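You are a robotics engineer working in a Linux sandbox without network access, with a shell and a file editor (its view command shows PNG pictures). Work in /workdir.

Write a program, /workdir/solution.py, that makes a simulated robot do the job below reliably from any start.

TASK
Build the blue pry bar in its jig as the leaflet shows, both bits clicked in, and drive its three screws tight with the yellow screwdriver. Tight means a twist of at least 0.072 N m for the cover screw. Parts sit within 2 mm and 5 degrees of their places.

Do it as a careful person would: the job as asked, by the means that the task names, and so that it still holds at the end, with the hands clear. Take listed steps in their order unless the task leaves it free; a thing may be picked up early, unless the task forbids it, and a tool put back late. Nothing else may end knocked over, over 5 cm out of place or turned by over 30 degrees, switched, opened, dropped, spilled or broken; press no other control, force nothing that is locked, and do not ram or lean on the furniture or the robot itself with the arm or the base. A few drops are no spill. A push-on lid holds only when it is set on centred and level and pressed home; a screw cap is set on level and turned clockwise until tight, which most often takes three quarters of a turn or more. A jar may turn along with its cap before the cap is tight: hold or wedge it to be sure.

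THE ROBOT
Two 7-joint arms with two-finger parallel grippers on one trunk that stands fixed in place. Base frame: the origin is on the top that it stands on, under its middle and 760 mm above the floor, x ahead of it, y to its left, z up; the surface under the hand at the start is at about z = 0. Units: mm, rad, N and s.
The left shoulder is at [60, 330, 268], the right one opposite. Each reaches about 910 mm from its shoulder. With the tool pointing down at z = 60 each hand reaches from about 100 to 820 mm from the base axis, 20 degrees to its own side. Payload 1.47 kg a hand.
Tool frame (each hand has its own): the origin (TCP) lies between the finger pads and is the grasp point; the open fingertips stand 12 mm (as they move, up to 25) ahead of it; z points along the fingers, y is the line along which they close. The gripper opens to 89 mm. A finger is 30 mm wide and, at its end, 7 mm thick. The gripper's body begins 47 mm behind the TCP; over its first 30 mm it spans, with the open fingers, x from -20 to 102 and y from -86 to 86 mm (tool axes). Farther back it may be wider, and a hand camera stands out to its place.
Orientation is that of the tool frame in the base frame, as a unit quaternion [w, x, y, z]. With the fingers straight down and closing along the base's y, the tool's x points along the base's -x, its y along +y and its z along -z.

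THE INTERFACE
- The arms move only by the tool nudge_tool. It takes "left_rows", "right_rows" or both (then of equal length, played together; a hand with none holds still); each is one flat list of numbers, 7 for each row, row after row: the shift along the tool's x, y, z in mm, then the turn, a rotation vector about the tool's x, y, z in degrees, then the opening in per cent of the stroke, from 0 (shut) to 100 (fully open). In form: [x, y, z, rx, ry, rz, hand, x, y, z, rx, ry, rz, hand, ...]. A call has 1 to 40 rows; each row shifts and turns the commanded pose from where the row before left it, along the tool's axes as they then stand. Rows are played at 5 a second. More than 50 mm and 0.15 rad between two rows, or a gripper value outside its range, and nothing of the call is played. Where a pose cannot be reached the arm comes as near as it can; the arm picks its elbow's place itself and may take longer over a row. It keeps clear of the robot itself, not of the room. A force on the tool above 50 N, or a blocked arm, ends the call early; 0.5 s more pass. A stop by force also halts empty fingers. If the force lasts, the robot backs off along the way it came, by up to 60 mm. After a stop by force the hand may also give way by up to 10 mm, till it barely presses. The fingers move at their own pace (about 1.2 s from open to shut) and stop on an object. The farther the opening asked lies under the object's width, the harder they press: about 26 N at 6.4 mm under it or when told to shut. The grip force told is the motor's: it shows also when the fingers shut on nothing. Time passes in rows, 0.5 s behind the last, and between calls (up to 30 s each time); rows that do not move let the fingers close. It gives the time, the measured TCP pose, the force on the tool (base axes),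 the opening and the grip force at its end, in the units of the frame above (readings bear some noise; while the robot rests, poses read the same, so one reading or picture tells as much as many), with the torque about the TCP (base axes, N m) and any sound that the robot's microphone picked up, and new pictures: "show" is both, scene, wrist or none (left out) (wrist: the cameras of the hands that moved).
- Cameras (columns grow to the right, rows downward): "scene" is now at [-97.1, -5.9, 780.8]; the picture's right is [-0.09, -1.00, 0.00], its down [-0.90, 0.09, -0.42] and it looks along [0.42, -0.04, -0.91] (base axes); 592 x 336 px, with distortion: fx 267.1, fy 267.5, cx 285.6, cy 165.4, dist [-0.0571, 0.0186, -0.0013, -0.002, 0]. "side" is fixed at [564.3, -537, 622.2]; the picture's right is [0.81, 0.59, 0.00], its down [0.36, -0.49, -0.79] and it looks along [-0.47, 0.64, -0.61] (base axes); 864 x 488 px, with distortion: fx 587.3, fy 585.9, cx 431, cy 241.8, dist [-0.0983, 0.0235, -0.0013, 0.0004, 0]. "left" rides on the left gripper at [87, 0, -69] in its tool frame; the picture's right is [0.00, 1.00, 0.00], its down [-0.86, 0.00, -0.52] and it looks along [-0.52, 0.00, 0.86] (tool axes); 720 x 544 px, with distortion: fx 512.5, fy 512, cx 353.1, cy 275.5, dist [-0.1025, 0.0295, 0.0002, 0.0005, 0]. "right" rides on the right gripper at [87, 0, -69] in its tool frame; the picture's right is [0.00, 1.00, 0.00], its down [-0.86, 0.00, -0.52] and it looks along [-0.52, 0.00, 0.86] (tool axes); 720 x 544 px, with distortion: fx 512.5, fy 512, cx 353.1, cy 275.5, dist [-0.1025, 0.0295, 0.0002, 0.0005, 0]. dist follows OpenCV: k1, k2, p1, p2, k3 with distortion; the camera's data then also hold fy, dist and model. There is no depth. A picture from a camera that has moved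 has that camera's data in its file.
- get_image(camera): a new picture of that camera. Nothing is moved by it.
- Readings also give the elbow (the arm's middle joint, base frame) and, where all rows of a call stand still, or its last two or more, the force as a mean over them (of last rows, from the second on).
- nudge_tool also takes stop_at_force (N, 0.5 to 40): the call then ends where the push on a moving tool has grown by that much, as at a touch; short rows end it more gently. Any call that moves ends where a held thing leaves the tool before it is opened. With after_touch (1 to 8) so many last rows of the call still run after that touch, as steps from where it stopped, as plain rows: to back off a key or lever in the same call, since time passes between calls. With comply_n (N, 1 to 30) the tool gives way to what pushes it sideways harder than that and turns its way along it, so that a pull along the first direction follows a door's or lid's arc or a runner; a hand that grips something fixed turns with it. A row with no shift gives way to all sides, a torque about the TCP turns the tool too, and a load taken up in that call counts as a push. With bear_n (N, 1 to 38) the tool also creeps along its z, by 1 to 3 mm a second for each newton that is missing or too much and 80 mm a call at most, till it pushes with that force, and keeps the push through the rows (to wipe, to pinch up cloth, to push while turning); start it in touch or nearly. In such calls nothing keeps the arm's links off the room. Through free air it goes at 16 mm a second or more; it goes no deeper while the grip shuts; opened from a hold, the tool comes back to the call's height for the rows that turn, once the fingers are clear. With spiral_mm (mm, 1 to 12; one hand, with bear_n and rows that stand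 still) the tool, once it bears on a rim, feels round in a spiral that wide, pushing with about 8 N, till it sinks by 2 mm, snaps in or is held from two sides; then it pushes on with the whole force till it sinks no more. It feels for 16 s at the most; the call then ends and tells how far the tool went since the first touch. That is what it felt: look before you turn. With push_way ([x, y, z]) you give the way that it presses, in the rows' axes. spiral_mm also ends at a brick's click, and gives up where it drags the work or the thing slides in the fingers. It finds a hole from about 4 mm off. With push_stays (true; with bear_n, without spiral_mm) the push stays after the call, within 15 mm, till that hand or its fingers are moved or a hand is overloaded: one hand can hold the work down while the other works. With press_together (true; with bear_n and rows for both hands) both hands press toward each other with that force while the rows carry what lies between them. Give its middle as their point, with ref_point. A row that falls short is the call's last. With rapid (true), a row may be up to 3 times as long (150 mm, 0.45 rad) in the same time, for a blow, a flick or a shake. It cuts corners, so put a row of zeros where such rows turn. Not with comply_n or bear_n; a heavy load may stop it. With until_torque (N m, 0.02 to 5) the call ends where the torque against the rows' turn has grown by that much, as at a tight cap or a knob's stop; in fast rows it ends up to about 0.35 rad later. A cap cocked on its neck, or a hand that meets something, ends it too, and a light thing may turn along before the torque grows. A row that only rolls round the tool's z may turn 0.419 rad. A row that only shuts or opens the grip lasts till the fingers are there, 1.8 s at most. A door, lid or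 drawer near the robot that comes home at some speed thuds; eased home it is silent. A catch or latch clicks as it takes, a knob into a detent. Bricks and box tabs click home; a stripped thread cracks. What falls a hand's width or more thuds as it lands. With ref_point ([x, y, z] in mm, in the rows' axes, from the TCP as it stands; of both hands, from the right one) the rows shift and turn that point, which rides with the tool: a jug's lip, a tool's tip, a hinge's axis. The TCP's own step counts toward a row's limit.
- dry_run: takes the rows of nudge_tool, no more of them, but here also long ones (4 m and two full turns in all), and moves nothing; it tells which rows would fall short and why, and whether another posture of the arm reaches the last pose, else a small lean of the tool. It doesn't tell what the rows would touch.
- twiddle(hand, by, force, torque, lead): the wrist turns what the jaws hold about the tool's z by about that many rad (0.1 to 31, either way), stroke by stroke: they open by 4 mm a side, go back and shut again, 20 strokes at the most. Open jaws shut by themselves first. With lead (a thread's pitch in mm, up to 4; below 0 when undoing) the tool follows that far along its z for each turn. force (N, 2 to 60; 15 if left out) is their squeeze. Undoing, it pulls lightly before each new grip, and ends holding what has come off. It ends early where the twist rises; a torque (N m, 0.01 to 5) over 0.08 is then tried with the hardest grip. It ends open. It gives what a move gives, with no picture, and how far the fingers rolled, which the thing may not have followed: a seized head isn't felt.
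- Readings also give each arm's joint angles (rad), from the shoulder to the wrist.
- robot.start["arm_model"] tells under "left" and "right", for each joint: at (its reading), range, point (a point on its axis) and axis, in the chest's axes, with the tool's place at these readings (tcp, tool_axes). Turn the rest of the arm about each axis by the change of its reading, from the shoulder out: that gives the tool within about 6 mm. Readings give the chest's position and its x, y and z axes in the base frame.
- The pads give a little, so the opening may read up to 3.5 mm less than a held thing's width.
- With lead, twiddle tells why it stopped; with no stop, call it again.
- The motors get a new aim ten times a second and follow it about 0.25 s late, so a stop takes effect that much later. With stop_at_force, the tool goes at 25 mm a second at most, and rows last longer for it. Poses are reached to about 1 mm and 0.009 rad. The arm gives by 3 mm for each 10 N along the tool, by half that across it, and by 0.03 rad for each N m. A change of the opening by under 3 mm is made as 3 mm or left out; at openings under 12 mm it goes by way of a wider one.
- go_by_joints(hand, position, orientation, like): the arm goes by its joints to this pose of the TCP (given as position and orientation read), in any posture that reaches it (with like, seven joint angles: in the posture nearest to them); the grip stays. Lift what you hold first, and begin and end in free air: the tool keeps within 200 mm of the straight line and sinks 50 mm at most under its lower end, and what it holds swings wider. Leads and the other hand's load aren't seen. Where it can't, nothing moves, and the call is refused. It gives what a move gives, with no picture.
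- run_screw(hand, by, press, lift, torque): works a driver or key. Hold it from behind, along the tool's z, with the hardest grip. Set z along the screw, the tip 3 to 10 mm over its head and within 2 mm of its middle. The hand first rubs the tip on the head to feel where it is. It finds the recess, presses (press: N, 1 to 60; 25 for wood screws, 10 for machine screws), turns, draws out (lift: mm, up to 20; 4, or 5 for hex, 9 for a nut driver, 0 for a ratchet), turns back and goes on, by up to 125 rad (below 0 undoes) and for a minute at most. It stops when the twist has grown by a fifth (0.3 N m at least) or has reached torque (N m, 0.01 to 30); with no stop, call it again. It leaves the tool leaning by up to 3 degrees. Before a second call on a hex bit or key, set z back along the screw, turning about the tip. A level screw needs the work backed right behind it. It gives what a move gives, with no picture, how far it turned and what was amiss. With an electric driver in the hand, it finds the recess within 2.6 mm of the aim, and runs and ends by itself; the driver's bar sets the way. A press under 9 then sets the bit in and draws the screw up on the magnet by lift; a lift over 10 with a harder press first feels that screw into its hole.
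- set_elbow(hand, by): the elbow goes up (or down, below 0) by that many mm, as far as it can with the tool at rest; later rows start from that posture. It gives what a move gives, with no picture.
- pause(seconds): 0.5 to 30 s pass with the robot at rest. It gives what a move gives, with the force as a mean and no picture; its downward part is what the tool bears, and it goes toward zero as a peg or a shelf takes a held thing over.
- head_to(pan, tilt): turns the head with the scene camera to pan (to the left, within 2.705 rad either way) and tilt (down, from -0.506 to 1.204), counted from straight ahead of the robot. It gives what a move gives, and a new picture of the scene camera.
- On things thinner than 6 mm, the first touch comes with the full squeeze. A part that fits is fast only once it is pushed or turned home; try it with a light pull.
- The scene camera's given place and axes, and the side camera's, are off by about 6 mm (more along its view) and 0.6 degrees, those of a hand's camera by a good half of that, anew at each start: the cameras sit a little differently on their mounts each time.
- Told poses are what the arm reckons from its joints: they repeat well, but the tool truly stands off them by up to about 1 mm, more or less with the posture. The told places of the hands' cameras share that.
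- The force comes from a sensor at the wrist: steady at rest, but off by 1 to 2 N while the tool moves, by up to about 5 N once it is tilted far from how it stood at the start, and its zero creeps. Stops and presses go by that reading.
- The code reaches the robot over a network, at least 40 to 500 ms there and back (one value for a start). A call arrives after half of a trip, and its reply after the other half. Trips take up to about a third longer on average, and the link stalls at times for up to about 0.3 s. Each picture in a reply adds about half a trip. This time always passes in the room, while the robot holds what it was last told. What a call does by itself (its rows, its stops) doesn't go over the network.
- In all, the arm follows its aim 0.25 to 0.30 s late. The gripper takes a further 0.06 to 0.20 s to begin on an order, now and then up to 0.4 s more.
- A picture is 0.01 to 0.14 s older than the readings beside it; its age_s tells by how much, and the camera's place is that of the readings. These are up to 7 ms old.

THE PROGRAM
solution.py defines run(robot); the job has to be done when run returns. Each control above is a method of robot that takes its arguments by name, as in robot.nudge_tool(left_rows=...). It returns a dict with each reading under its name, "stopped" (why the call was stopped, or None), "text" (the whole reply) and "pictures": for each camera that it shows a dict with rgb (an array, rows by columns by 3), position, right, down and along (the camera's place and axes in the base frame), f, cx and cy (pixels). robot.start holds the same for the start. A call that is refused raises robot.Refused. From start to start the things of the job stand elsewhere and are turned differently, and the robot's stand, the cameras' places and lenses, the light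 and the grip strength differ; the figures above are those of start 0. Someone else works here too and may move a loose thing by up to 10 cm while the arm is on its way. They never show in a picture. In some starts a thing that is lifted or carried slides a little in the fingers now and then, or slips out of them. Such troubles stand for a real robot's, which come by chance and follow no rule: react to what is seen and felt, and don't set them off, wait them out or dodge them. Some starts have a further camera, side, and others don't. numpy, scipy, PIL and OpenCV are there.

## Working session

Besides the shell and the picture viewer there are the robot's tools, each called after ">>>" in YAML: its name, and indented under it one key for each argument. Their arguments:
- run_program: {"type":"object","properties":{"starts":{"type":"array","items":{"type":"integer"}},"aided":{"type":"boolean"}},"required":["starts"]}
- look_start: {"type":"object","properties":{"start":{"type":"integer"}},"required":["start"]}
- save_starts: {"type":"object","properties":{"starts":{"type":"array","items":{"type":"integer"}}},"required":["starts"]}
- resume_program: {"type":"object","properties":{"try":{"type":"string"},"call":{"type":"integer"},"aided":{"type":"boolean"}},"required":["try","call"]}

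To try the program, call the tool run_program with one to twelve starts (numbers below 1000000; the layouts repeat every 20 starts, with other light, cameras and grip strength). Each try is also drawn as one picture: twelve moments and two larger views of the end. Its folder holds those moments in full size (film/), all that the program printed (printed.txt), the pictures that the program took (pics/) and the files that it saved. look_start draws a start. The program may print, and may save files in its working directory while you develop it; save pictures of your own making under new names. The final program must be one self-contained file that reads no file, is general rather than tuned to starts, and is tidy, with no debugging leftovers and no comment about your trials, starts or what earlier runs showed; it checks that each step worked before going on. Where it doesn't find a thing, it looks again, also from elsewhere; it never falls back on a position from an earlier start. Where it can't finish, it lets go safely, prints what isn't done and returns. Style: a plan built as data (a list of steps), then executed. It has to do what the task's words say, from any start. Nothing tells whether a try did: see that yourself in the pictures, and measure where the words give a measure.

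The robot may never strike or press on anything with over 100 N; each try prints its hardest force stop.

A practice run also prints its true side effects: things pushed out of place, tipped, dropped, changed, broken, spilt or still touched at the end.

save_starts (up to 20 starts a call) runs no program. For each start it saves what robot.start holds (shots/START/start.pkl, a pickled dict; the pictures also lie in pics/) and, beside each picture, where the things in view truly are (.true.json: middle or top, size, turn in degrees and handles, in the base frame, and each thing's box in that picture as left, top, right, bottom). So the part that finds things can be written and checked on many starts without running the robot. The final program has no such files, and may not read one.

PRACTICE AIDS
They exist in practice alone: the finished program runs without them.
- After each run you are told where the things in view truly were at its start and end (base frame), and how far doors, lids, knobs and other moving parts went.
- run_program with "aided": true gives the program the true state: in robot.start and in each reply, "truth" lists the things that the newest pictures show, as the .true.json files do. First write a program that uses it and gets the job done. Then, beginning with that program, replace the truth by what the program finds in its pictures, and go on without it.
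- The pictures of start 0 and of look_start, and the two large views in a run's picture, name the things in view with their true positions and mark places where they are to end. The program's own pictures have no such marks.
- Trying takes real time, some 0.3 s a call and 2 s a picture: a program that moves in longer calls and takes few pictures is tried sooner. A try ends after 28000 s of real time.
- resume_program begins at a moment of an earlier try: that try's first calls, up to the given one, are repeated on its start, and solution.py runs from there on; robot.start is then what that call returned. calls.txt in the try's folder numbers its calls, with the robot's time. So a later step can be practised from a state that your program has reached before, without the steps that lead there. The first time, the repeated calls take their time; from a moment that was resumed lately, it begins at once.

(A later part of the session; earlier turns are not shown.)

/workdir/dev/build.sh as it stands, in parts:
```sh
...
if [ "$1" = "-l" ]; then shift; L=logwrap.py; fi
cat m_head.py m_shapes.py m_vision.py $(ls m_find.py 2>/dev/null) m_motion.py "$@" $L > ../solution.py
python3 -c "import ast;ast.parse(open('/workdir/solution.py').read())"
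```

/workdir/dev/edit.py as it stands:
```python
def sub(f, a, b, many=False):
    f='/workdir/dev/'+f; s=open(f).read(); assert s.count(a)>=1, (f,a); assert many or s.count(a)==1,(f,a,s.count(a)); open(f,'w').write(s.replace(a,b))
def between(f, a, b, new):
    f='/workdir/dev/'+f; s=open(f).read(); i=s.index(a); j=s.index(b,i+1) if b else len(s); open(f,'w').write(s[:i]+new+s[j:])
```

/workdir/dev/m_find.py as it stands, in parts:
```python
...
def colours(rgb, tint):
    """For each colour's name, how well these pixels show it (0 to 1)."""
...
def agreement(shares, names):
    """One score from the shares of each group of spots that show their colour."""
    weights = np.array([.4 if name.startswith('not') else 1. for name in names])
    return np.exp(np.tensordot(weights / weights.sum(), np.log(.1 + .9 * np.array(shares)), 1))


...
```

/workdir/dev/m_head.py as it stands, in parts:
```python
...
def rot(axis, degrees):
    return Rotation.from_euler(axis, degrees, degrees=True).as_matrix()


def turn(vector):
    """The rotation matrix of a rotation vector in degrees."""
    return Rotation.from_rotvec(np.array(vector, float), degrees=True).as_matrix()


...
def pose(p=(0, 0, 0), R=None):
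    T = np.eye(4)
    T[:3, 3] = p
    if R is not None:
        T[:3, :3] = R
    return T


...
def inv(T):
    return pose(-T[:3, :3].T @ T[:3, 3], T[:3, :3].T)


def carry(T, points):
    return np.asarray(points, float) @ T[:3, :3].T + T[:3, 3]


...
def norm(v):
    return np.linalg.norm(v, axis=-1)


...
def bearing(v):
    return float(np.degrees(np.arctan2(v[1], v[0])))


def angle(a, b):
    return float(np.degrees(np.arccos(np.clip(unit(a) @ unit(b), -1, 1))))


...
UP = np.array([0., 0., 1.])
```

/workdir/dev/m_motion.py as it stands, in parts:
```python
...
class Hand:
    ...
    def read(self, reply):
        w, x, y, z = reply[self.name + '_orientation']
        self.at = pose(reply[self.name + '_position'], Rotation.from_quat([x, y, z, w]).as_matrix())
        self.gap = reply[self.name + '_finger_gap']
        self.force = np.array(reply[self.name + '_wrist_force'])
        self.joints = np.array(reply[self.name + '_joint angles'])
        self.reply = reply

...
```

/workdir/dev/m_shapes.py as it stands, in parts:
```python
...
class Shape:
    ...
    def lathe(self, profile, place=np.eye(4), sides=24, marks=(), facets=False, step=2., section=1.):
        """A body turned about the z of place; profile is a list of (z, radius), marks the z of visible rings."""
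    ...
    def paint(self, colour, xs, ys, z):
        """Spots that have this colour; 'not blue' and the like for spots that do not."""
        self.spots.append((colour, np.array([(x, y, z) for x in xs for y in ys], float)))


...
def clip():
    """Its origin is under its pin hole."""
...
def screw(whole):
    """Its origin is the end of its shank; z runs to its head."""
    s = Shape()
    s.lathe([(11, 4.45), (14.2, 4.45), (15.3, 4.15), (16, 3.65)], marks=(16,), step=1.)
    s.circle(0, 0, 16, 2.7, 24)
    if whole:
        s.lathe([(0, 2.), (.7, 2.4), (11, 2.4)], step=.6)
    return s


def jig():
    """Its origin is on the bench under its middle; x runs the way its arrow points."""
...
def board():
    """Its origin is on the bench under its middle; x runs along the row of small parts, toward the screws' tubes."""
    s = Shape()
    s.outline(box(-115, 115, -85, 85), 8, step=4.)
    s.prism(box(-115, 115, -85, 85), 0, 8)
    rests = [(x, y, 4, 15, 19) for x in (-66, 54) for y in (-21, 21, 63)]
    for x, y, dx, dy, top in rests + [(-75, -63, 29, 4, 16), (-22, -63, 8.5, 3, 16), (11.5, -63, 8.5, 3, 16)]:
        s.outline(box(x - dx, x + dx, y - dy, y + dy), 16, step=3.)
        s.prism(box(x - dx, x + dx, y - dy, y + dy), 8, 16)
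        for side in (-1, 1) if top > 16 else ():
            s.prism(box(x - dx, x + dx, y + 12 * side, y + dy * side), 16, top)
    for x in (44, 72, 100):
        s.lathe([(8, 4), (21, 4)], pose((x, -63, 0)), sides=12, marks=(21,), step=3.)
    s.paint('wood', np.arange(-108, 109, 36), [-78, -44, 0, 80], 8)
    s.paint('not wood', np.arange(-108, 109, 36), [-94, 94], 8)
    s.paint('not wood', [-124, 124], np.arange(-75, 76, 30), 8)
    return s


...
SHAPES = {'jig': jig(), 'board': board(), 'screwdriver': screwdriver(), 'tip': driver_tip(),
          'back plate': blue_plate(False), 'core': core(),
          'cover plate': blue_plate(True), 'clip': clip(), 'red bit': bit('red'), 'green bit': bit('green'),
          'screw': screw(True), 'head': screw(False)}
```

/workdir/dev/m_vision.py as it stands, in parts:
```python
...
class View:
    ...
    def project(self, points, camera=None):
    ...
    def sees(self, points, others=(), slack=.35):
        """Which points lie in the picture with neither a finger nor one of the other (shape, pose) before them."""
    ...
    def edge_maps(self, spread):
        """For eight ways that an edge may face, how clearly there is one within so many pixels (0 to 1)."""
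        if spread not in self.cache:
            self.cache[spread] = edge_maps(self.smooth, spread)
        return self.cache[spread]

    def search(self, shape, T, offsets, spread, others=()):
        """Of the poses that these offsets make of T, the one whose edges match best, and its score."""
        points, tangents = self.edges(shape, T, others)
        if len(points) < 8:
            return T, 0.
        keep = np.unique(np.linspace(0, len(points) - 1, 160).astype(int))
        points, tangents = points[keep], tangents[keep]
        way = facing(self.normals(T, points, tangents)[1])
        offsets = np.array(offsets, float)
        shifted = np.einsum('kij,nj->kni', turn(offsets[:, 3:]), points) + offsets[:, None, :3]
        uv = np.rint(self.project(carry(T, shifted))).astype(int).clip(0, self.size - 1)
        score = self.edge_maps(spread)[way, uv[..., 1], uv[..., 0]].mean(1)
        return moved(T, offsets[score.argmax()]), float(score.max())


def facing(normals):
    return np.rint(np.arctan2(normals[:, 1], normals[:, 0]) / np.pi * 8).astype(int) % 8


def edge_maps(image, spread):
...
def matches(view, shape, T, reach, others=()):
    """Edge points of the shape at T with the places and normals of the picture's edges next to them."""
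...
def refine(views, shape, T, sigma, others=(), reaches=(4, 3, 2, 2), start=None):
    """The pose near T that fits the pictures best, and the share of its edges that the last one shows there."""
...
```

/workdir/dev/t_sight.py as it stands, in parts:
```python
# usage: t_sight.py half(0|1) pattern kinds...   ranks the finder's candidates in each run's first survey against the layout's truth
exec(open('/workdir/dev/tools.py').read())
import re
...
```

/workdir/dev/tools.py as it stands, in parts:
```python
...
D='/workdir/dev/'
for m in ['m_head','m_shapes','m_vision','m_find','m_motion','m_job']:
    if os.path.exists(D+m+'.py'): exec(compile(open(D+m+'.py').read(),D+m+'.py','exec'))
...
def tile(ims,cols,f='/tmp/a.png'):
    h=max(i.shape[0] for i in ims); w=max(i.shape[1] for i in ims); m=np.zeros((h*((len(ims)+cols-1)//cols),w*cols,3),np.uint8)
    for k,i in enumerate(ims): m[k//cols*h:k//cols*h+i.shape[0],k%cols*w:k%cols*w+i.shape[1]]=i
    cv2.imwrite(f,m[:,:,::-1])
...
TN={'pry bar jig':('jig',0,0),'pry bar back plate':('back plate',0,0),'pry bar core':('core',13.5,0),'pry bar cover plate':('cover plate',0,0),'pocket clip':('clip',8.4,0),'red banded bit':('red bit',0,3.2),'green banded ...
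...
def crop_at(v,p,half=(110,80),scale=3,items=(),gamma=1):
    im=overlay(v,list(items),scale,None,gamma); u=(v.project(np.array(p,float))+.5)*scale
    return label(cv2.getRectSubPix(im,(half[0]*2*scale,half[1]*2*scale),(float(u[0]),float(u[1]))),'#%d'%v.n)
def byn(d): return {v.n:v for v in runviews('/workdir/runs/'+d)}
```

View /tmp/a.png

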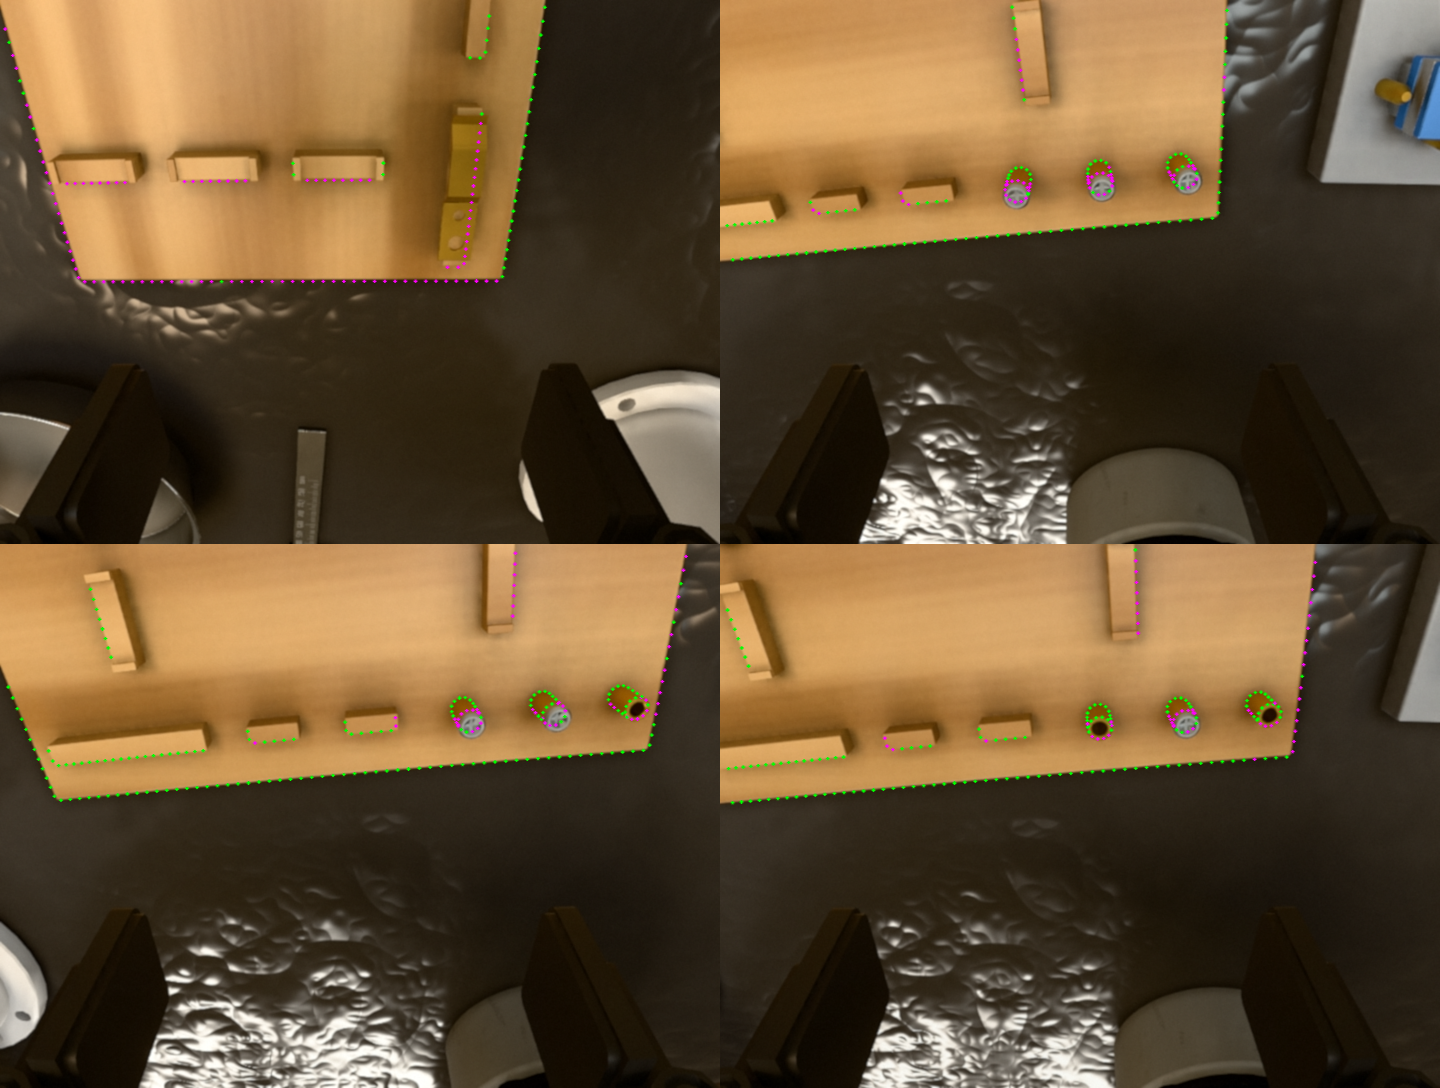

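```bash
cd /workdir; cat > /tmp/e.py <<'E'
exec(open('dev/edit.py').read())
sub('m_shapes.py','[(8, 4), (21, 4)], pose((x, -63, 0)), sides=12, marks=(21,)','[(8, 4), (22, 4)], pose((x, -63, 0)), sides=12, marks=(22,)')
E
python3 /tmp/e.py; cat > /tmp/v.py <<'E'
exec(open('dev/tools.py').read())
for k,s in SHAPES.items(): print(k,len(s.edges),len(s.solids),sum(map(len,s.solids)))
for s in (1,3,5,6):
    V=byn('030_start%d'%s)
    print(s,' '.join('%d%s%s'%(n,v.hand[0],'^' if v.tool[2,3]>300 else '') for n,v in V.items()))
E
OMP_NUM_THREADS=1 timeout 200 python3 /tmp/v.py; cat dev/logwrap.py; cat dev/build.sh dev/resume.sh
```

```text
jig 888 14 180
board 628 25 174
screwdriver 1984 15 374
tip 40 0 0
back plate 417 6 68
core 412 3 18
cover plate 315 4 24
clip 142 5 30
red bit 173 4 30
green bit 504 5 76
screw 744 5 130
head 240 3 78
1 7l^ 8l^ 9l^ 16r^ 17r^ 18r^ 24l 25l 31l 32l 33l 34l 35l 36l 42l 43l 44l 45l 50l^ 51l^ 52l^ 53l 54l 60l 61l 62l 63l 64l 70l 71l 72l 73l 74l 80l^ 81l^ 82l^ 84l 85l 86l 91l^ 92l^ 93l^ 95l 96l 106r^ 107r^ 108r^ 109r 110r 116r 117r 118r 119r 124r^ 125r^ 126r^ 133l^ 134l^ 135l^ 136l 137l 138l 145l^ 146l^ 147l^ 153r 154r 155r 160r^ 161r^ 162r^ 169l^ 170l^ 171l^
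3 7l^ 8l^ 9l^ 16r^ 17r^ 18r^ 24l 25l 31l 32l 33l 34l 35l 41l 42l 43l 44l 45l 51l 52l 53l 54l 55l 61l 62l 63l 70r 71r 77r 78r 79r 80r 81r 87r 88r 89r 92r^ 93r^ 94r^ 95r 96r 102r 103r 104r 105r 106r 112r 113r 114r 115r 116r 122r 123r 124r 127r^ 128r^ 129r^ 136l^ 137l^ 138l^
5 7l^ 8l^ 9l^ 16r^ 17r^ 18r^ 24l 25l 31l 32l 33l 34l 35l 36l 42l 43l 44l 45l 46l 52l 53l 54l 55l 56l 62l 63l 64l 65l 66l 72l 73l 74l 75l 76l 82l 83l 84l 92r^ 93r^ 94r^ 100l 101l 107l 108l 109l 110l 111l 117l 118l 119l 120l 121l 127l 128l 129l 137r^ 138r^ 139r^ 146l^ 147l^ 148l^
6 6l^ 7l^ 8l^ 15r^ 16r^ 17r^ 23l 24l 30l 31l 32l 33l 34l 40l 41l 42l 43l 44l 45l 52l^ 53l^ 54l^ 55l 56l 62l 63l 64l 65l 66l 72l 73l 74l 75l 76l 82l 83l 84l 85l 86l 92l 93l 94l 102r^ 103r^ 104r^ 110l 111l 117l 118l 119l 120l 121l 127l 128l 129l 130l 131l 137l 138l 139l 147r^ 148r^ 149r^ 156l^ 157l^ 158l^


# ---- dev logging
import pickle as _pk, base64 as _b64, time as _time
RESUME = None
SKIP = ()
class _Log:
    def __init__(s, robot):
        s._r = robot; s.start = robot.start; s.Refused = robot.Refused; s.n = 0; s.f = open('replies.txt', 'w')
    def __getattr__(s, name):
        fn = getattr(s._r, name)
        def call(**kw):
            s.n += 1
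            brief = {k: (v if 'rows' not in k else '%d rows, last %s' % (len(v) // 7, np.round(v[-7:], 1).tolist())) for k, v in kw.items()}
            s.f.write('#%d %s %s\n' % (s.n, name, brief))
            try:
                r = fn(**kw)
            except s.Refused as e:
                s.f.write('REFUSED %s\n' % e); s.f.flush(); raise
            s.f.write(r['text'] + '\n'); s.f.flush()
            for l in r['text'].split('\n'):
                if 'heard' in l: dbg('HEARD', l)
            if r.get('pictures'):
                d = dict(r); d['pictures'] = {c: dict(p, rgb=cv2.imencode('.png', p['rgb'])[1]) for c, p in r['pictures'].items()}
                d['mounts'] = {h.name: h.mount for h in _HANDS}; d['tints'] = {h.name: h.tint for h in _HANDS}
                d['state'] = _state(_JOB[0]) if _JOB else None
                _pk.dump(d, open('v%03d.pkl' % s.n, 'wb'))
            if 'truth' in r: s.truth = r['truth'] or s.truth
            return r
        return call
_HANDS = []; _JOB = []
_DBG = open('dbg.txt', 'w')
def dbg(*items):
    def text(v):
        if isinstance(v, np.ndarray) and v.shape == (4, 4):
            return '[%s|%s]' % (' '.join('%.1f' % x for x in v[:3, 3]), ' '.join('%.1f' % x for x in Rotation.from_matrix(v[:3, :3]).as_euler('xyz', degrees=True)))
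        if isinstance(v, np.ndarray): return str(v.round(1).tolist())
        return '%.2f' % v if isinstance(v, float) else str(v)
    print('#%d' % LOG.n, *map(text, items), file=_DBG, flush=True)


def _state(job):
    d = {k: v for k, v in vars(job).items() if k not in ('left', 'right', 'robot', 'hand', 'surveyed', 'tried')}
    return dict(job=d, hand=job.hand and job.hand.name,
                hands={h.name: {k: v for k, v in vars(h).items() if k not in ('robot', 'reply')} for h in (job.left, job.right)})
_init0 = Hand.__init__
def _init(self, *a):
    _init0(self, *a); _HANDS.append(self)
Hand.__init__ = _init
_carry0 = carry_out
_STEP = [0]
def carry_out(job, *step):
    k = _STEP[0]; _STEP[0] += 1
    _JOB[:] = [job]
    if RESUME:
        st = _pk.loads(_b64.b64decode(RESUME))
        if k < st['step']: return None
        if k == st['step']:
            vars(job).update(st['job']); LOG.n = st['call']
            for h in (job.left, job.right): vars(h).update(st['hands'][h.name])
            job.hand = st['hand'] and getattr(job, st['hand'])
    if k in SKIP: return None
    _pk.dump(dict(_state(job), step=k, call=LOG.n), open('state%02d.pkl' % k, 'wb'))
    dbg('== step', k, step[1:] or step[0].__name__, 'cpu %.0f' % _time.process_time())
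    return _carry0(job, *step)
_run0 = run
def run(robot):
    r = _Log(robot); r.truth = robot.start.get('truth')
    globals()['LOG'] = r
    try:
        _run0(r)
    except Exception as e:
        import traceback
        dbg(traceback.format_exc()); print('CRASH', repr(e)[:200])
#!/bin/bash
# usage: build.sh [-l] files...   (-l adds the dev logging wrapper)
cd /workdir/dev
if [ "$1" = "-l" ]; then shift; L=logwrap.py; fi
cat m_head.py m_shapes.py m_vision.py $(ls m_find.py 2>/dev/null) m_motion.py "$@" $L > ../solution.py
python3 -c "import ast;ast.parse(open('/workdir/solution.py').read())"
#!/bin/bash
# usage: resume.sh RUNDIR STEP [skip steps, comma separated] [extra file] -> builds solution.py that resumes there; prints the call number
/workdir/dev/build.sh -l m_job.py $4
python3 - "$1" "$2" "$3" <<'P'
import sys,pickle,base64
f='/workdir/runs/%s/state%02d.pkl'%(sys.argv[1],int(sys.argv[2])); b=open(f,'rb').read()
s=open('/workdir/solution.py').read().replace('RESUME = None','RESUME = %r'%base64.b64encode(b).decode()).replace('SKIP = ()','SKIP = [%s]'%sys.argv[3])
open('/workdir/solution.py','w').write(s); print('call',pickle.loads(b)['call'])
P
```

```bash
cd /workdir; cat > dev/m_fallen.py <<'E'


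# ---------------------------------------------------------------- finding a thing that lies anyhow

def all_round(kind):
    """The thing's shape with the edges of its underside."""
    shape = copy.deepcopy(SHAPES[kind])
    thickness = {'back plate': 4, 'core': 6, 'cover plate': 3}.get(kind)
    if thickness:
        e = shape.edges[shape.edges[:, 2] <= thickness] * (1, 1, -1, 1, 1, -1, 1, 1, -1, 1, 1, -1, 1)
        e = e[(kind != 'core') | (abs(e[:, 0] - 25) > 30) | (abs(e[:, 1]) > 10)]
        e[:, 2] = 0
        shape.edges = np.vstack([shape.edges, e])
    if kind == 'clip':
        shape.edges[:, 6:12] *= 0
    return shape


def voted(views, score, centres):
    """The mean of a score over the pictures that show these points; low where fewer than two do."""
    total, count = np.zeros(len(centres)), np.zeros(len(centres))
    for view in views:
        uv = np.rint(view.project(centres)).astype(int).clip(0, view.size - 1)
        seen = view.open_pixels()[uv[:, 1], uv[:, 0]].nonzero()[0]
        if len(seen):
            total[seen] += score(view, seen)
            count[seen] += 1
    return total / (count + .3) * (count > 1)


def at_pixels(image, view, points):
    uv = np.rint(view.project(points)).astype(int).clip(0, view.size - 1)
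    return image[uv[..., 1], uv[..., 0]]


def colour_votes(views, shape, R, p):
    def score(view, k):
        shares = []
        for name, spots in shape.spots:
            spots = spots[::1 + len(spots) // 9]
            has = at_pixels(view.colour_map(name.split()[-1]), view, spots @ R[k].transpose(0, 2, 1) + p[k, None]).mean(1)
            shares.append(1 - has if name.startswith('not') else has)
        return agreement(shares, [name for name, _ in shape.spots])
    return voted(views, score, p + R @ shape.corners.mean(0))


def edge_votes(views, shape, R, p, blur):
    edges = shape.edges[np.random.default_rng(0).permutation(len(shape.edges))[:260]]
    middle = (p + R @ shape.corners.mean(0))

    def score(view, k):
        eye = np.einsum('kji,kj->ki', R[k], view.camera[:3, 3] - p[k])
        a, b = (eye @ n.T >= (edges[:, :3] * n).sum(1) for n in (edges[:, 6:9], edges[:, 9:12]))
        i, j = ((a != b) | (a & b & (edges[:, 12] > 0))).nonzero()
        points = p[k[i]] + np.einsum('nij,nj->ni', R[k[i]], edges[j, :3])
        uv = view.project(points)
        along = view.project(points + .1 * np.einsum('nij,nj->ni', R[k[i]], edges[j, 3:6])) - uv
        u, v = np.rint(uv).astype(int).clip(0, view.size - 1).T
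        pixel = np.median(norm(view.camera[:3, 3] - middle[k])) / view.focus[0]
        maps = view.edge_maps(int(np.clip(round(blur / pixel), 1, 6)))
        value = maps[facing(along[:, ::-1] * (-1, 1)), v, u] - CLUTTER * maps[(facing(along[:, ::-1] * (-1, 1)) + 4) % 8, v, u]
        return np.bincount(i, value, len(k)) / (np.bincount(i, minlength=len(k)) + 3)
    return voted(views, score, middle)


CLUTTER = .5
def rummage(views, kind, area, others=(), count=200000):
    """Poses of any tilt that the thing may have in these pictures, as (score, pose), the best first.

    Random poses are scored by colour and outline; the best are varied and scored again, ever more finely.
    """
    shape, rng = all_round(kind), np.random.default_rng(0)
    colour, spots = shape.spots[0]
    middle = shape.corners.mean(0)
    length = np.ptp(shape.corners, axis=0).max()
    cells = np.stack(np.meshgrid(np.arange(*area[:2], 2.), np.arange(*area[2:], 2.), np.arange(2, 50, 3.)), -1).reshape(-1, 3)
    likely = voted(views, lambda view, k: at_pixels(view.colour_map(colour), view, cells[k]) * at_pixels(view.busy(), view, cells[k]) ** (length < 20), cells) ** 4
    if not likely.any():
        return []
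    R = Rotation.from_euler('xyz', np.c_[rng.uniform(0, 360, count), rng.normal(0, 1200 / length, count),
                                         rng.uniform(0, 360, count)], degrees=True).as_matrix()
    p = cells[rng.choice(len(cells), count, p=likely / likely.sum())] + rng.uniform(-1, 1, (count, 3))
    p -= np.einsum('kij,kj->ki', R, spots[rng.integers(len(spots), size=count)])
    best = np.argsort(-colour_votes(views, shape, R, p))[:count // 5]
    R, p = R[best], p[best]
    swing = 57 / np.array([np.ptp(shape.corners[:, 1:], axis=0).max() / 2, length / 2, length / 2])
    for blur in np.sqrt(length / 16) * np.array([1.3, 1.1, .9, .7, .6, .5, .4, .3]):
        score = edge_votes(views, shape, R, p, blur) * colour_votes(views, shape, R, p)
        order = np.argsort(-score)
        key = np.c_[(p + R @ middle) / (length / 3), R[:, :, 0 if kind != 'screw' else 2] * 1.5, R[:, 2, 2] * (length > 30)][order]
        cell = np.unique(np.rint(key), axis=0, return_inverse=True)[1].ravel()
        by_cell = np.argsort(cell, kind='stable')
        rank = np.empty(len(cell), int)
        rank[by_cell] = np.arange(len(cell)) - np.searchsorted(cell[by_cell], cell[by_cell])
        best = order[rank < 6][:300]
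        ranked = [(score[k], pose(p[k], R[k])) for k in best]
        R, p = R[best].repeat(16, 0), p[best].repeat(16, 0)
        noise = rng.normal(0, blur, (len(p), 6)) * (np.arange(len(p)) % 16 > 0)[:, None] * (rng.random((len(p), 6)) < .6)
        varied = R @ turn(noise[:, 3:] * swing)
        R, p = varied, p + noise[:, :3] * 1.3 + (R - varied) @ middle
    return ranked
E
cat > /tmp/e.py <<'E'
exec(open('dev/edit.py').read())
sub('m_vision.py','''    def search(self, shape''','''    def colour_map(self, colour):
        if colour not in self.cache:
            self.cache.update(colours(self.smooth, self.tint))
        return self.cache[colour]

    def busy(self):
        """How nearly there are edges of all directions around each pixel."""
        if 'busy' not in self.cache:
            self.cache['busy'] = np.sort(self.edge_maps(6), 0)[2:].mean(0)
        return self.cache['busy']

    def open_pixels(self):
        """Where no finger is in the way."""
        if 'open' not in self.cache:
            mask = np.pad(np.ones(self.size[::-1] - 8, np.uint8), 4)
            for shape, T in self.blinds:
                for side in (-1, 1):
                    corners = shape.corners[shape.corners[:, 1] * side > 0]
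                    corners = np.c_[corners[:, :2], corners[:, 2].clip(-45)]
                    cv2.fillConvexPoly(mask, cv2.convexHull(self.project(carry(T, corners)).astype(np.int32)), 0)
            self.cache['open'] = mask
        return self.cache['open']

    def search(self, shape''')
sub('m_shapes.py','''        s.lathe([(0, 2.), (.7, 2.4), (11, 2.4)], step=.6)
''','''        s.lathe([(0, 2.), (.7, 2.4), (11, 2.4)], step=.6)
        for z in (2, 5, 8, 12, 14.5):
            s.paint('grey', [0], [0], z)
        s.spots = [('grey', np.vstack([p for _, p in s.spots]))]
''')
E
python3 /tmp/e.py; sed -i "s/'m_find','m_motion'/'m_find','m_fallen','m_motion'/" dev/tools.py; sed -i 's/\$(ls m_find.py 2>\/dev\/null)/m_find.py m_fallen.py/' dev/build.sh
cat > dev/t_fallen.py <<'E'
exec(open('/workdir/dev/tools.py').read())
KN={v[0]:k for k,v in TN.items()}
def truths(vs,kind):
    out={}
    for v in vs:
        for t in v.reply.get('truth',[]):
            if t['name']==KN[kind]: out[tuple(np.round(np.array(t['centre'])/3))]=t
    return list(out.values())
def report(found,vs,kind,n=5):
    S=SHAPES[kind]; mid=(S.corners.min(0)+S.corners.max(0))/2; ts=truths(vs,kind); kept=[]
    for s,T in found:
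        c=carry(T,mid)
        if all(norm(c-k)>6 for k in kept):
            kept.append(c); t=min(ts,key=lambda t:norm(c-t['centre']))
            print('   %.3f'%s,c.round(),'tilt %.0f'%angle(T[:3,2],UP),'yaw %.0f'%bearing(T[:3,2 if kind=='screw' else 0]),'| d=%.1f'%norm(c-t['centre']),'tilt',t['tilt'],t['yaw'])
            if len(kept)==n: break
E
cat > /tmp/v.py <<'E'
exec(open('dev/t_fallen.py').read())
for s,ns in ((1,(50,51,52)),(6,(52,53,54)),(3,(92,93,94)),(5,(92,93,94))):
    V=byn('030_start%d'%s); vs=[V[n] for n in ns]
    for kind in ['screw']+(['red bit','green bit','clip'] if s in(3,5) else []):
        t0=time.time(); f=rummage(vs,kind,(100,380,-400,330)); print(s,kind,'%.1fs'%(time.time()-t0)); report(f,vs,kind,6 if kind=='screw' else 2)
E
OMP_NUM_THREADS=1 timeout 500 python3 /tmp/v.py
```

```text
1 screw 3.1s
   0.408 [269.  46.   9.] tilt 148 yaw -78 | d=123.5 tilt 0 -82.0
   0.401 [203. -57.  20.] tilt 165 yaw 161 | d=3.9 tilt 0 -82.0
   0.395 [376. -91.  25.] tilt 141 yaw 55 | d=163.5 tilt 78 20.0
   0.394 [348. 201.   7.] tilt 147 yaw -7 | d=296.2 tilt 0 -82.0
   0.393 [267.  43.  17.] tilt 159 yaw -63 | d=119.4 tilt 0 -82.0
   0.388 [379. -94.  19.] tilt 141 yaw 55 | d=165.7 tilt 78 20.0
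6 screw 3.0s
   0.458 [304.  -2.  28.] tilt 153 yaw -62 | d=117.3 tilt 36 -27.0
   0.416 [306. -14.  17.] tilt 147 yaw 72 | d=107.3 tilt 36 -27.0
   0.413 [384. -84.  15.] tilt 112 yaw 179 | d=143.2 tilt 36 -27.0
   0.406 [301.  -8.  40.] tilt 167 yaw 4 | d=113.3 tilt 36 -27.0
   0.406 [368. -38.  41.] tilt 129 yaw 71 | d=144.1 tilt 36 -27.0
   0.398 [310. -11.   4.] tilt 148 yaw 71 | d=111.3 tilt 36 -27.0
3 screw 3.2s
   0.420 [207.  56.   7.] tilt 170 yaw 71 | d=1.7 tilt 180 96.0
   0.417 [360. -90.   4.] tilt 137 yaw -68 | d=167.6 tilt 180 28.0
   0.407 [204. -26.   9.] tilt 178 yaw 39 | d=1.3 tilt 180 28.0
   0.403 [290. 175.  27.] tilt 154 yaw 66 | d=144.4 tilt 180 96.0
   0.395 [ 370. -133.   31.] tilt 150 yaw 45 | d=198.6 tilt 180 28.0
   0.392 [377.  95.  15.] tilt 150 yaw -42 | d=173.3 tilt 180 96.0
3 red bit 4.9s
   0.304 [192. 126.  10.] tilt 14 yaw -51 | d=1.2 tilt 180 -55.0
   0.300 [291. 175.  23.] tilt 47 yaw -106 | d=110.2 tilt 180 -55.0
3 green bit 4.3s
   0.304 [288. 149.  27.] tilt 126 yaw -104 | d=107.6 tilt 60 126.0
   0.293 [289. 155.  20.] tilt 133 yaw 75 | d=111.5 tilt 60 126.0
3 clip 7.4s
   0.471 [200. 203.  18.] tilt 2 yaw -96 | d=1.4 tilt 0 -96.0
   0.403 [199. 204.  10.] tilt 163 yaw -97 | d=8.8 tilt 0 -96.0
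5 screw 3.2s
   0.426 [373.  64.  30.] tilt 148 yaw -51 | d=200.6 tilt 78 -57.0
   0.423 [375.  59.  24.] tilt 138 yaw -62 | d=199.3 tilt 78 -57.0
   0.416 [368.  65.  41.] tilt 132 yaw 68 | d=197.9 tilt 78 -57.0
   0.409 [373.  38.  30.] tilt 149 yaw -49 | d=188.0 tilt 78 -57.0
   0.401 [367.  72.  41.] tilt 128 yaw 71 | d=201.2 tilt 78 -57.0
   0.398 [ 317. -115.    6.] tilt 163 yaw 26 | d=91.1 tilt 78 26.0
5 red bit 7.0s
   0.316 [301.  59.  24.] tilt 55 yaw 109 | d=155.0 tilt 31 -106.0
   0.303 [302.  51.  22.] tilt 50 yaw -98 | d=148.3 tilt 31 -106.0
5 green bit 5.3s
   0.394 [184. -74.   5.] tilt 123 yaw 112 | d=3.1 tilt 120 -67.0
   0.349 [301.  24.  28.] tilt 122 yaw -102 | d=155.2 tilt 120 -67.0
5 clip 8.1s
   0.338 [ 325. -250.   13.] tilt 76 yaw -58 | d=262.7 tilt 25 -92.0
   0.324 [ 323. -249.   19.] tilt 74 yaw -54 | d=260.5 tilt 25 -92.0
```

```bash
cd /workdir; cat > /tmp/v.py <<'E'
exec(open('dev/t_fallen.py').read())
for s,ns in ((1,(31,32,33,34,35,36,42,43,44,45)),(6,(55,56,62,63,64,65,66)),(3,(51,52,53,54,55,61,62,63)),(5,(52,53,54,55,56,62,63))):
    V=byn('030_start%d'%s); vs=[V[n] for n in ns]
    if s==1: vs=vs[6:]
    for kind in ['screw']:
        t0=time.time(); f=rummage(vs,kind,(130,310,-170,90)); print(s,kind,'%.1fs'%(time.time()-t0)); report(f,vs,kind,7 if kind=='screw' else 2)
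E
OMP_NUM_THREADS=1 timeout 500 python3 /tmp/v.py
```

```text
1 screw 4.1s
   0.337 [266.  47.  14.] tilt 108 yaw 67 | d=122.8 tilt 0 -82.0
   0.307 [270.  53.   9.] tilt 98 yaw 82 | d=130.1 tilt 0 -82.0
   0.301 [289.  31.  24.] tilt 95 yaw 90 | d=124.2 tilt 0 -82.0
   0.283 [186. -81.   8.] tilt 76 yaw -109 | d=4.4 tilt 78 -18.0
   0.282 [288.  33.  11.] tilt 86 yaw 103 | d=125.9 tilt 0 -82.0
   0.279 [212. -95.  23.] tilt 69 yaw 77 | d=4.4 tilt 78 20.0
   0.278 [272.  14.  25.] tilt 98 yaw 95 | d=100.8 tilt 0 -82.0
6 screw 5.9s
   0.353 [212.  33.  21.] tilt 107 yaw 103 | d=114.7 tilt 0 -89.0
   0.314 [ 225. -124.    9.] tilt 3 yaw 174 | d=1.3 tilt 0 -127.0
   0.301 [ 226. -124.   19.] tilt 162 yaw -140 | d=11.3 tilt 0 -127.0
   0.294 [211.  38.  19.] tilt 108 yaw 94 | d=120.4 tilt 0 -89.0
   0.287 [242. -99.   8.] tilt 36 yaw 138 | d=1.3 tilt 36 -27.0
   0.276 [288.  -9.  23.] tilt 98 yaw 90 | d=102.6 tilt 36 -27.0
   0.274 [307.  10.   8.] tilt 107 yaw 78 | d=126.8 tilt 36 -27.0
3 screw 5.0s
   0.475 [208.  57.   9.] tilt 179 yaw 99 | d=0.9 tilt 180 96.0
   0.474 [205. -25.   8.] tilt 178 yaw -180 | d=0.5 tilt 180 28.0
   0.402 [205. -24.   1.] tilt 9 yaw -122 | d=7.1 tilt 180 28.0
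   0.367 [205. -26.  15.] tilt 167 yaw 153 | d=7.5 tilt 180 28.0
   0.347 [206.  58.   1.] tilt 39 yaw -39 | d=7.4 tilt 180 96.0
5 screw 6.2s
   0.341 [211.  66.  20.] tilt 112 yaw 96 | d=105.6 tilt 78 -57.0
   0.294 [ 226. -105.   15.] tilt 91 yaw -104 | d=4.4 tilt 78 26.0
   0.289 [209.  73.  14.] tilt 155 yaw 120 | d=112.4 tilt 78 -57.0
   0.287 [197. -40.  12.] tilt 157 yaw 116 | d=5.1 tilt 78 -57.0
   0.280 [294.  50.  23.] tilt 124 yaw -86 | d=128.3 tilt 78 -57.0
   0.275 [ 227. -110.   24.] tilt 169 yaw 127 | d=7.2 tilt 78 26.0
   0.271 [206. -44.  14.] tilt 26 yaw -63 | d=6.3 tilt 78 -83.0
```

```bash
cd /workdir; cat > /tmp/v.py <<'E'
exec(open('dev/t_fallen.py').read())
ims=[]; S=SHAPES['screw']; out=[]
for s,ns,cs in ((1,(42,43,44,45),[(186,-80,4),(213,-96,19)]),(6,(55,56,62,63,64,65,66),[(242,-99,7),(218,-107,3)]),(3,(51,52,53,54,55,61,62,63),[(181,-26,3),(205,-25,8)]),(5,(52,53,54,55,56,62,63),[(227,-105,19),(202,-39,12)])):
    V=byn('030_start%d'%s); vs=[V[n] for n in ns]
    if s==6: vs=vs[2:]
    for c in cs:
        us=[v for v in vs if v.sees(np.array([c],float))[0]]
        best=[]
        for tilt in ((78,) if c not in ((242,-99,7),(205,-25,8)) else (36,180)):
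          for yaw in range(0,360,20):
            T=pose(c,rot('z',yaw)@rot('y',tilt))@pose((0,0,-8))
            T,sh=refine(us,S,T,(2,2,2,8,8,.01),reaches=(5,4,3,2))
            shs=[(lambda a:(abs(a)<1).sum()/(len(a)+5))(matches(v,S,T,2)[3]) for v in us]
            best.append((np.mean(shs),T,shs))
        sc,T,shs=max(best,key=lambda b:b[0])
        R,p=T[None,:3,:3],T[None,:3,3]
        print(s,c,'share %.2f'%sc,np.round(shs,2),carry(T,(0,0,8)).round(1),'tilt %.0f yaw %.0f'%(angle(T[:3,2],UP),bearing(T[:3,2])),'edge',[round(float(edge_votes(us,S,R,p,b)[0]),2) for b in (1.3,.7,.3)],'col %.2f'%colour_votes(us,S,R,p)[0])
        ims+=[crop_at(v,c,(45,35),3,[(S,T)]) for v in us[:3]]+[np.zeros((9,9,3),np.uint8)]*(3-len(us[:3]))
        out.append((s,ns,T))
pickle.dump(out,open('/tmp/true_screws.pkl','wb'))
tile(ims,6)
E
OMP_NUM_THREADS=1 timeout 500 python3 /tmp/v.py
```

```text
1 (186, -80, 4) share 0.53 [0.51 0.54 0.54] [186.3 -80.    4.5] tilt 77 yaw -115 edge [0.36, 0.31, 0.25] col 0.67
1 (213, -96, 19) share 0.43 [0.41 0.45 0.42] [213.3 -95.7  19.8] tilt 78 yaw 60 edge [0.28, 0.21, 0.16] col 0.85
6 (242, -99, 7) share 0.52 [0.67 0.45 0.45] [242.5 -99.2   8.7] tilt 36 yaw 123 edge [0.38, 0.32, 0.26] col 0.88
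6 (218, -107, 3) share 0.45 [0.6  0.31 0.44] [ 218.  -106.6    4.1] tilt 78 yaw -84 edge [0.37, 0.29, 0.22] col 0.82
3 (181, -26, 3) share 0.46 [0.6  0.47 0.33] [180.6 -25.7   2.8] tilt 78 yaw -22 edge [0.4, 0.34, 0.27] col 0.85
3 (205, -25, 8) share 0.70 [0.63 0.77] [204.9 -25.    7.9] tilt 177 yaw -146 edge [0.6, 0.56, 0.52] col 0.87
5 (227, -105, 19) share 0.45 [0.45 0.41 0.48] [ 226.9 -104.9   17.7] tilt 80 yaw -99 edge [0.39, 0.34, 0.27] col 0.86
5 (202, -39, 12) share 0.46 [0.49 0.41 0.51 0.3  0.51 0.53] [202.1 -39.   11.5] tilt 81 yaw -157 edge [0.34, 0.27, 0.21] col 0.81
```

View /tmp/a.png

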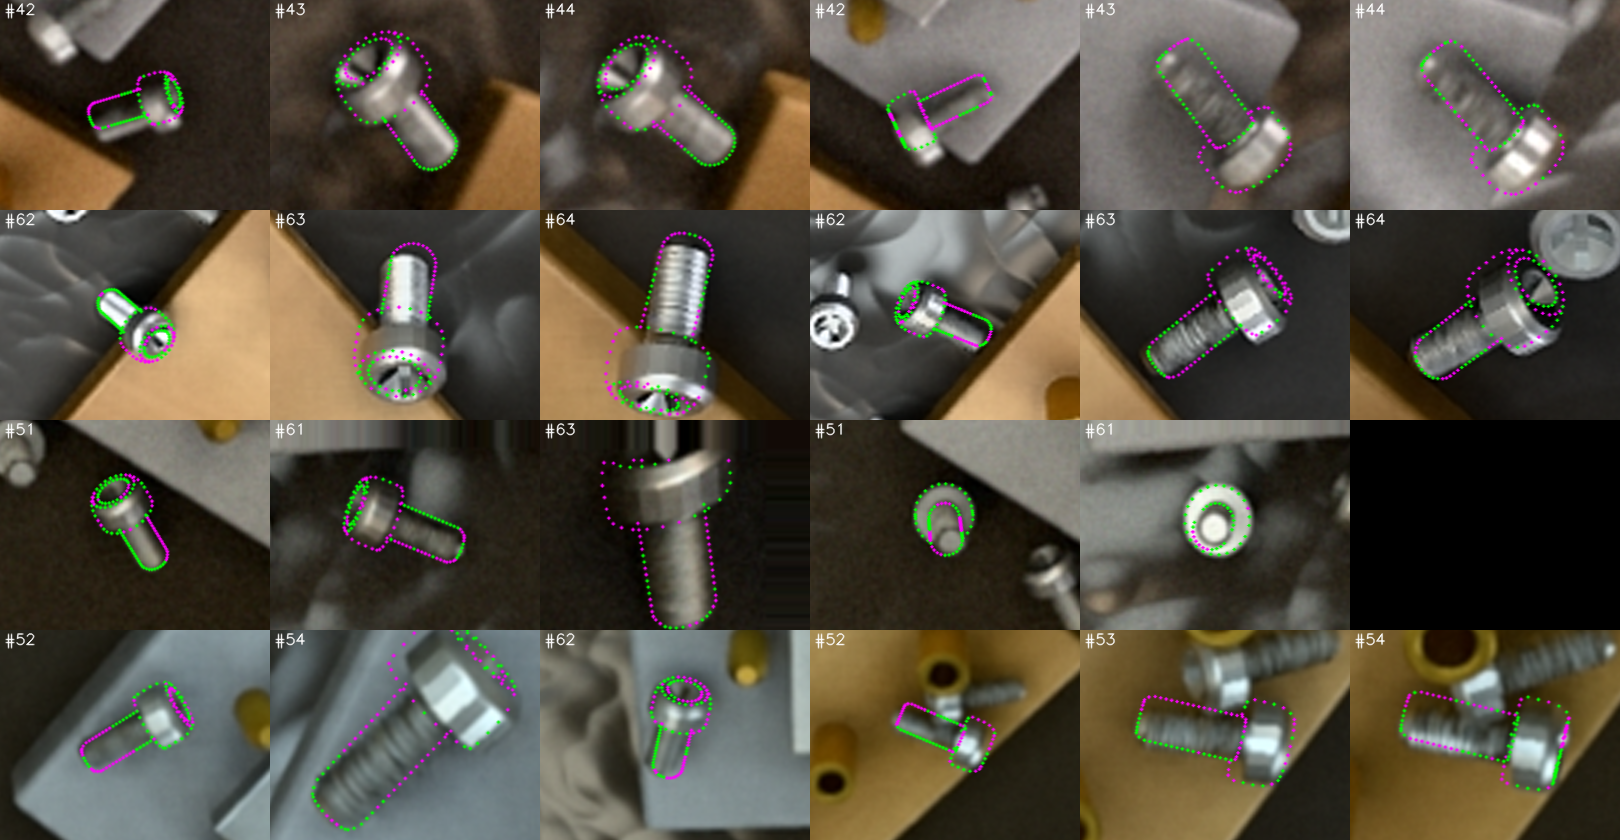

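```bash
cd /workdir; cat > /tmp/v.py <<'E'
exec(open('dev/t_fallen.py').read())
def novelty(view, old):
    grid=np.stack(np.meshgrid(np.arange(0,view.size[0],40.),np.arange(0,view.size[1],40.)),-1).reshape(-1,2)
    rays=np.c_[(grid-view.centre)/view.focus,np.ones(len(grid))]@view.camera[:3,:3].T
    eye=view.camera[:3,3]; P=eye+rays*((10-eye[2])/rays[:,2:])
    H=cv2.findHomography(old.project(P),view.project(P))[0]
    then=cv2.warpPerspective(old.smooth,H,tuple(int(s) for s in view.size),borderMode=cv2.BORDER_REPLICATE)
    k=np.ones((3,3),np.uint8)
    now,then=(np.sqrt(cv2.GaussianBlur(i,(0,0),.8)+10) for i in (view.smooth,then))
    d=np.maximum(now-cv2.dilate(then,k),cv2.erode(then,k)-now).clip(0)
    return norm(d)
ims=[]
for s,pairs in ((1,((16,106),(17,107),(18,108))),(6,((6,156),(7,157),(8,158)))):
    V=byn('030_start%d'%s)
    for a,b in pairs[1:]:
        V[a].camera=V[a].tool@inv(V[b].tool)@V[b].camera
        d=novelty(V[b],V[a]); print(np.percentile(d,[50,90,95,99]).round(2))
        ims+=[V[b].rgb[:400],np.repeat((d*120).clip(0,255).astype(np.uint8)[:400,:,None],3,2)]
tile(ims[:2]+ims[4:],2)
E
OMP_NUM_THREADS=1 timeout 500 python3 /tmp/v.py
```

```text
[0.09 1.69 4.69 9.13]
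[0.34 2.18 4.89 8.68]
[0.24 1.23 3.68 6.58]
[0.13 0.86 3.95 7.27]
```

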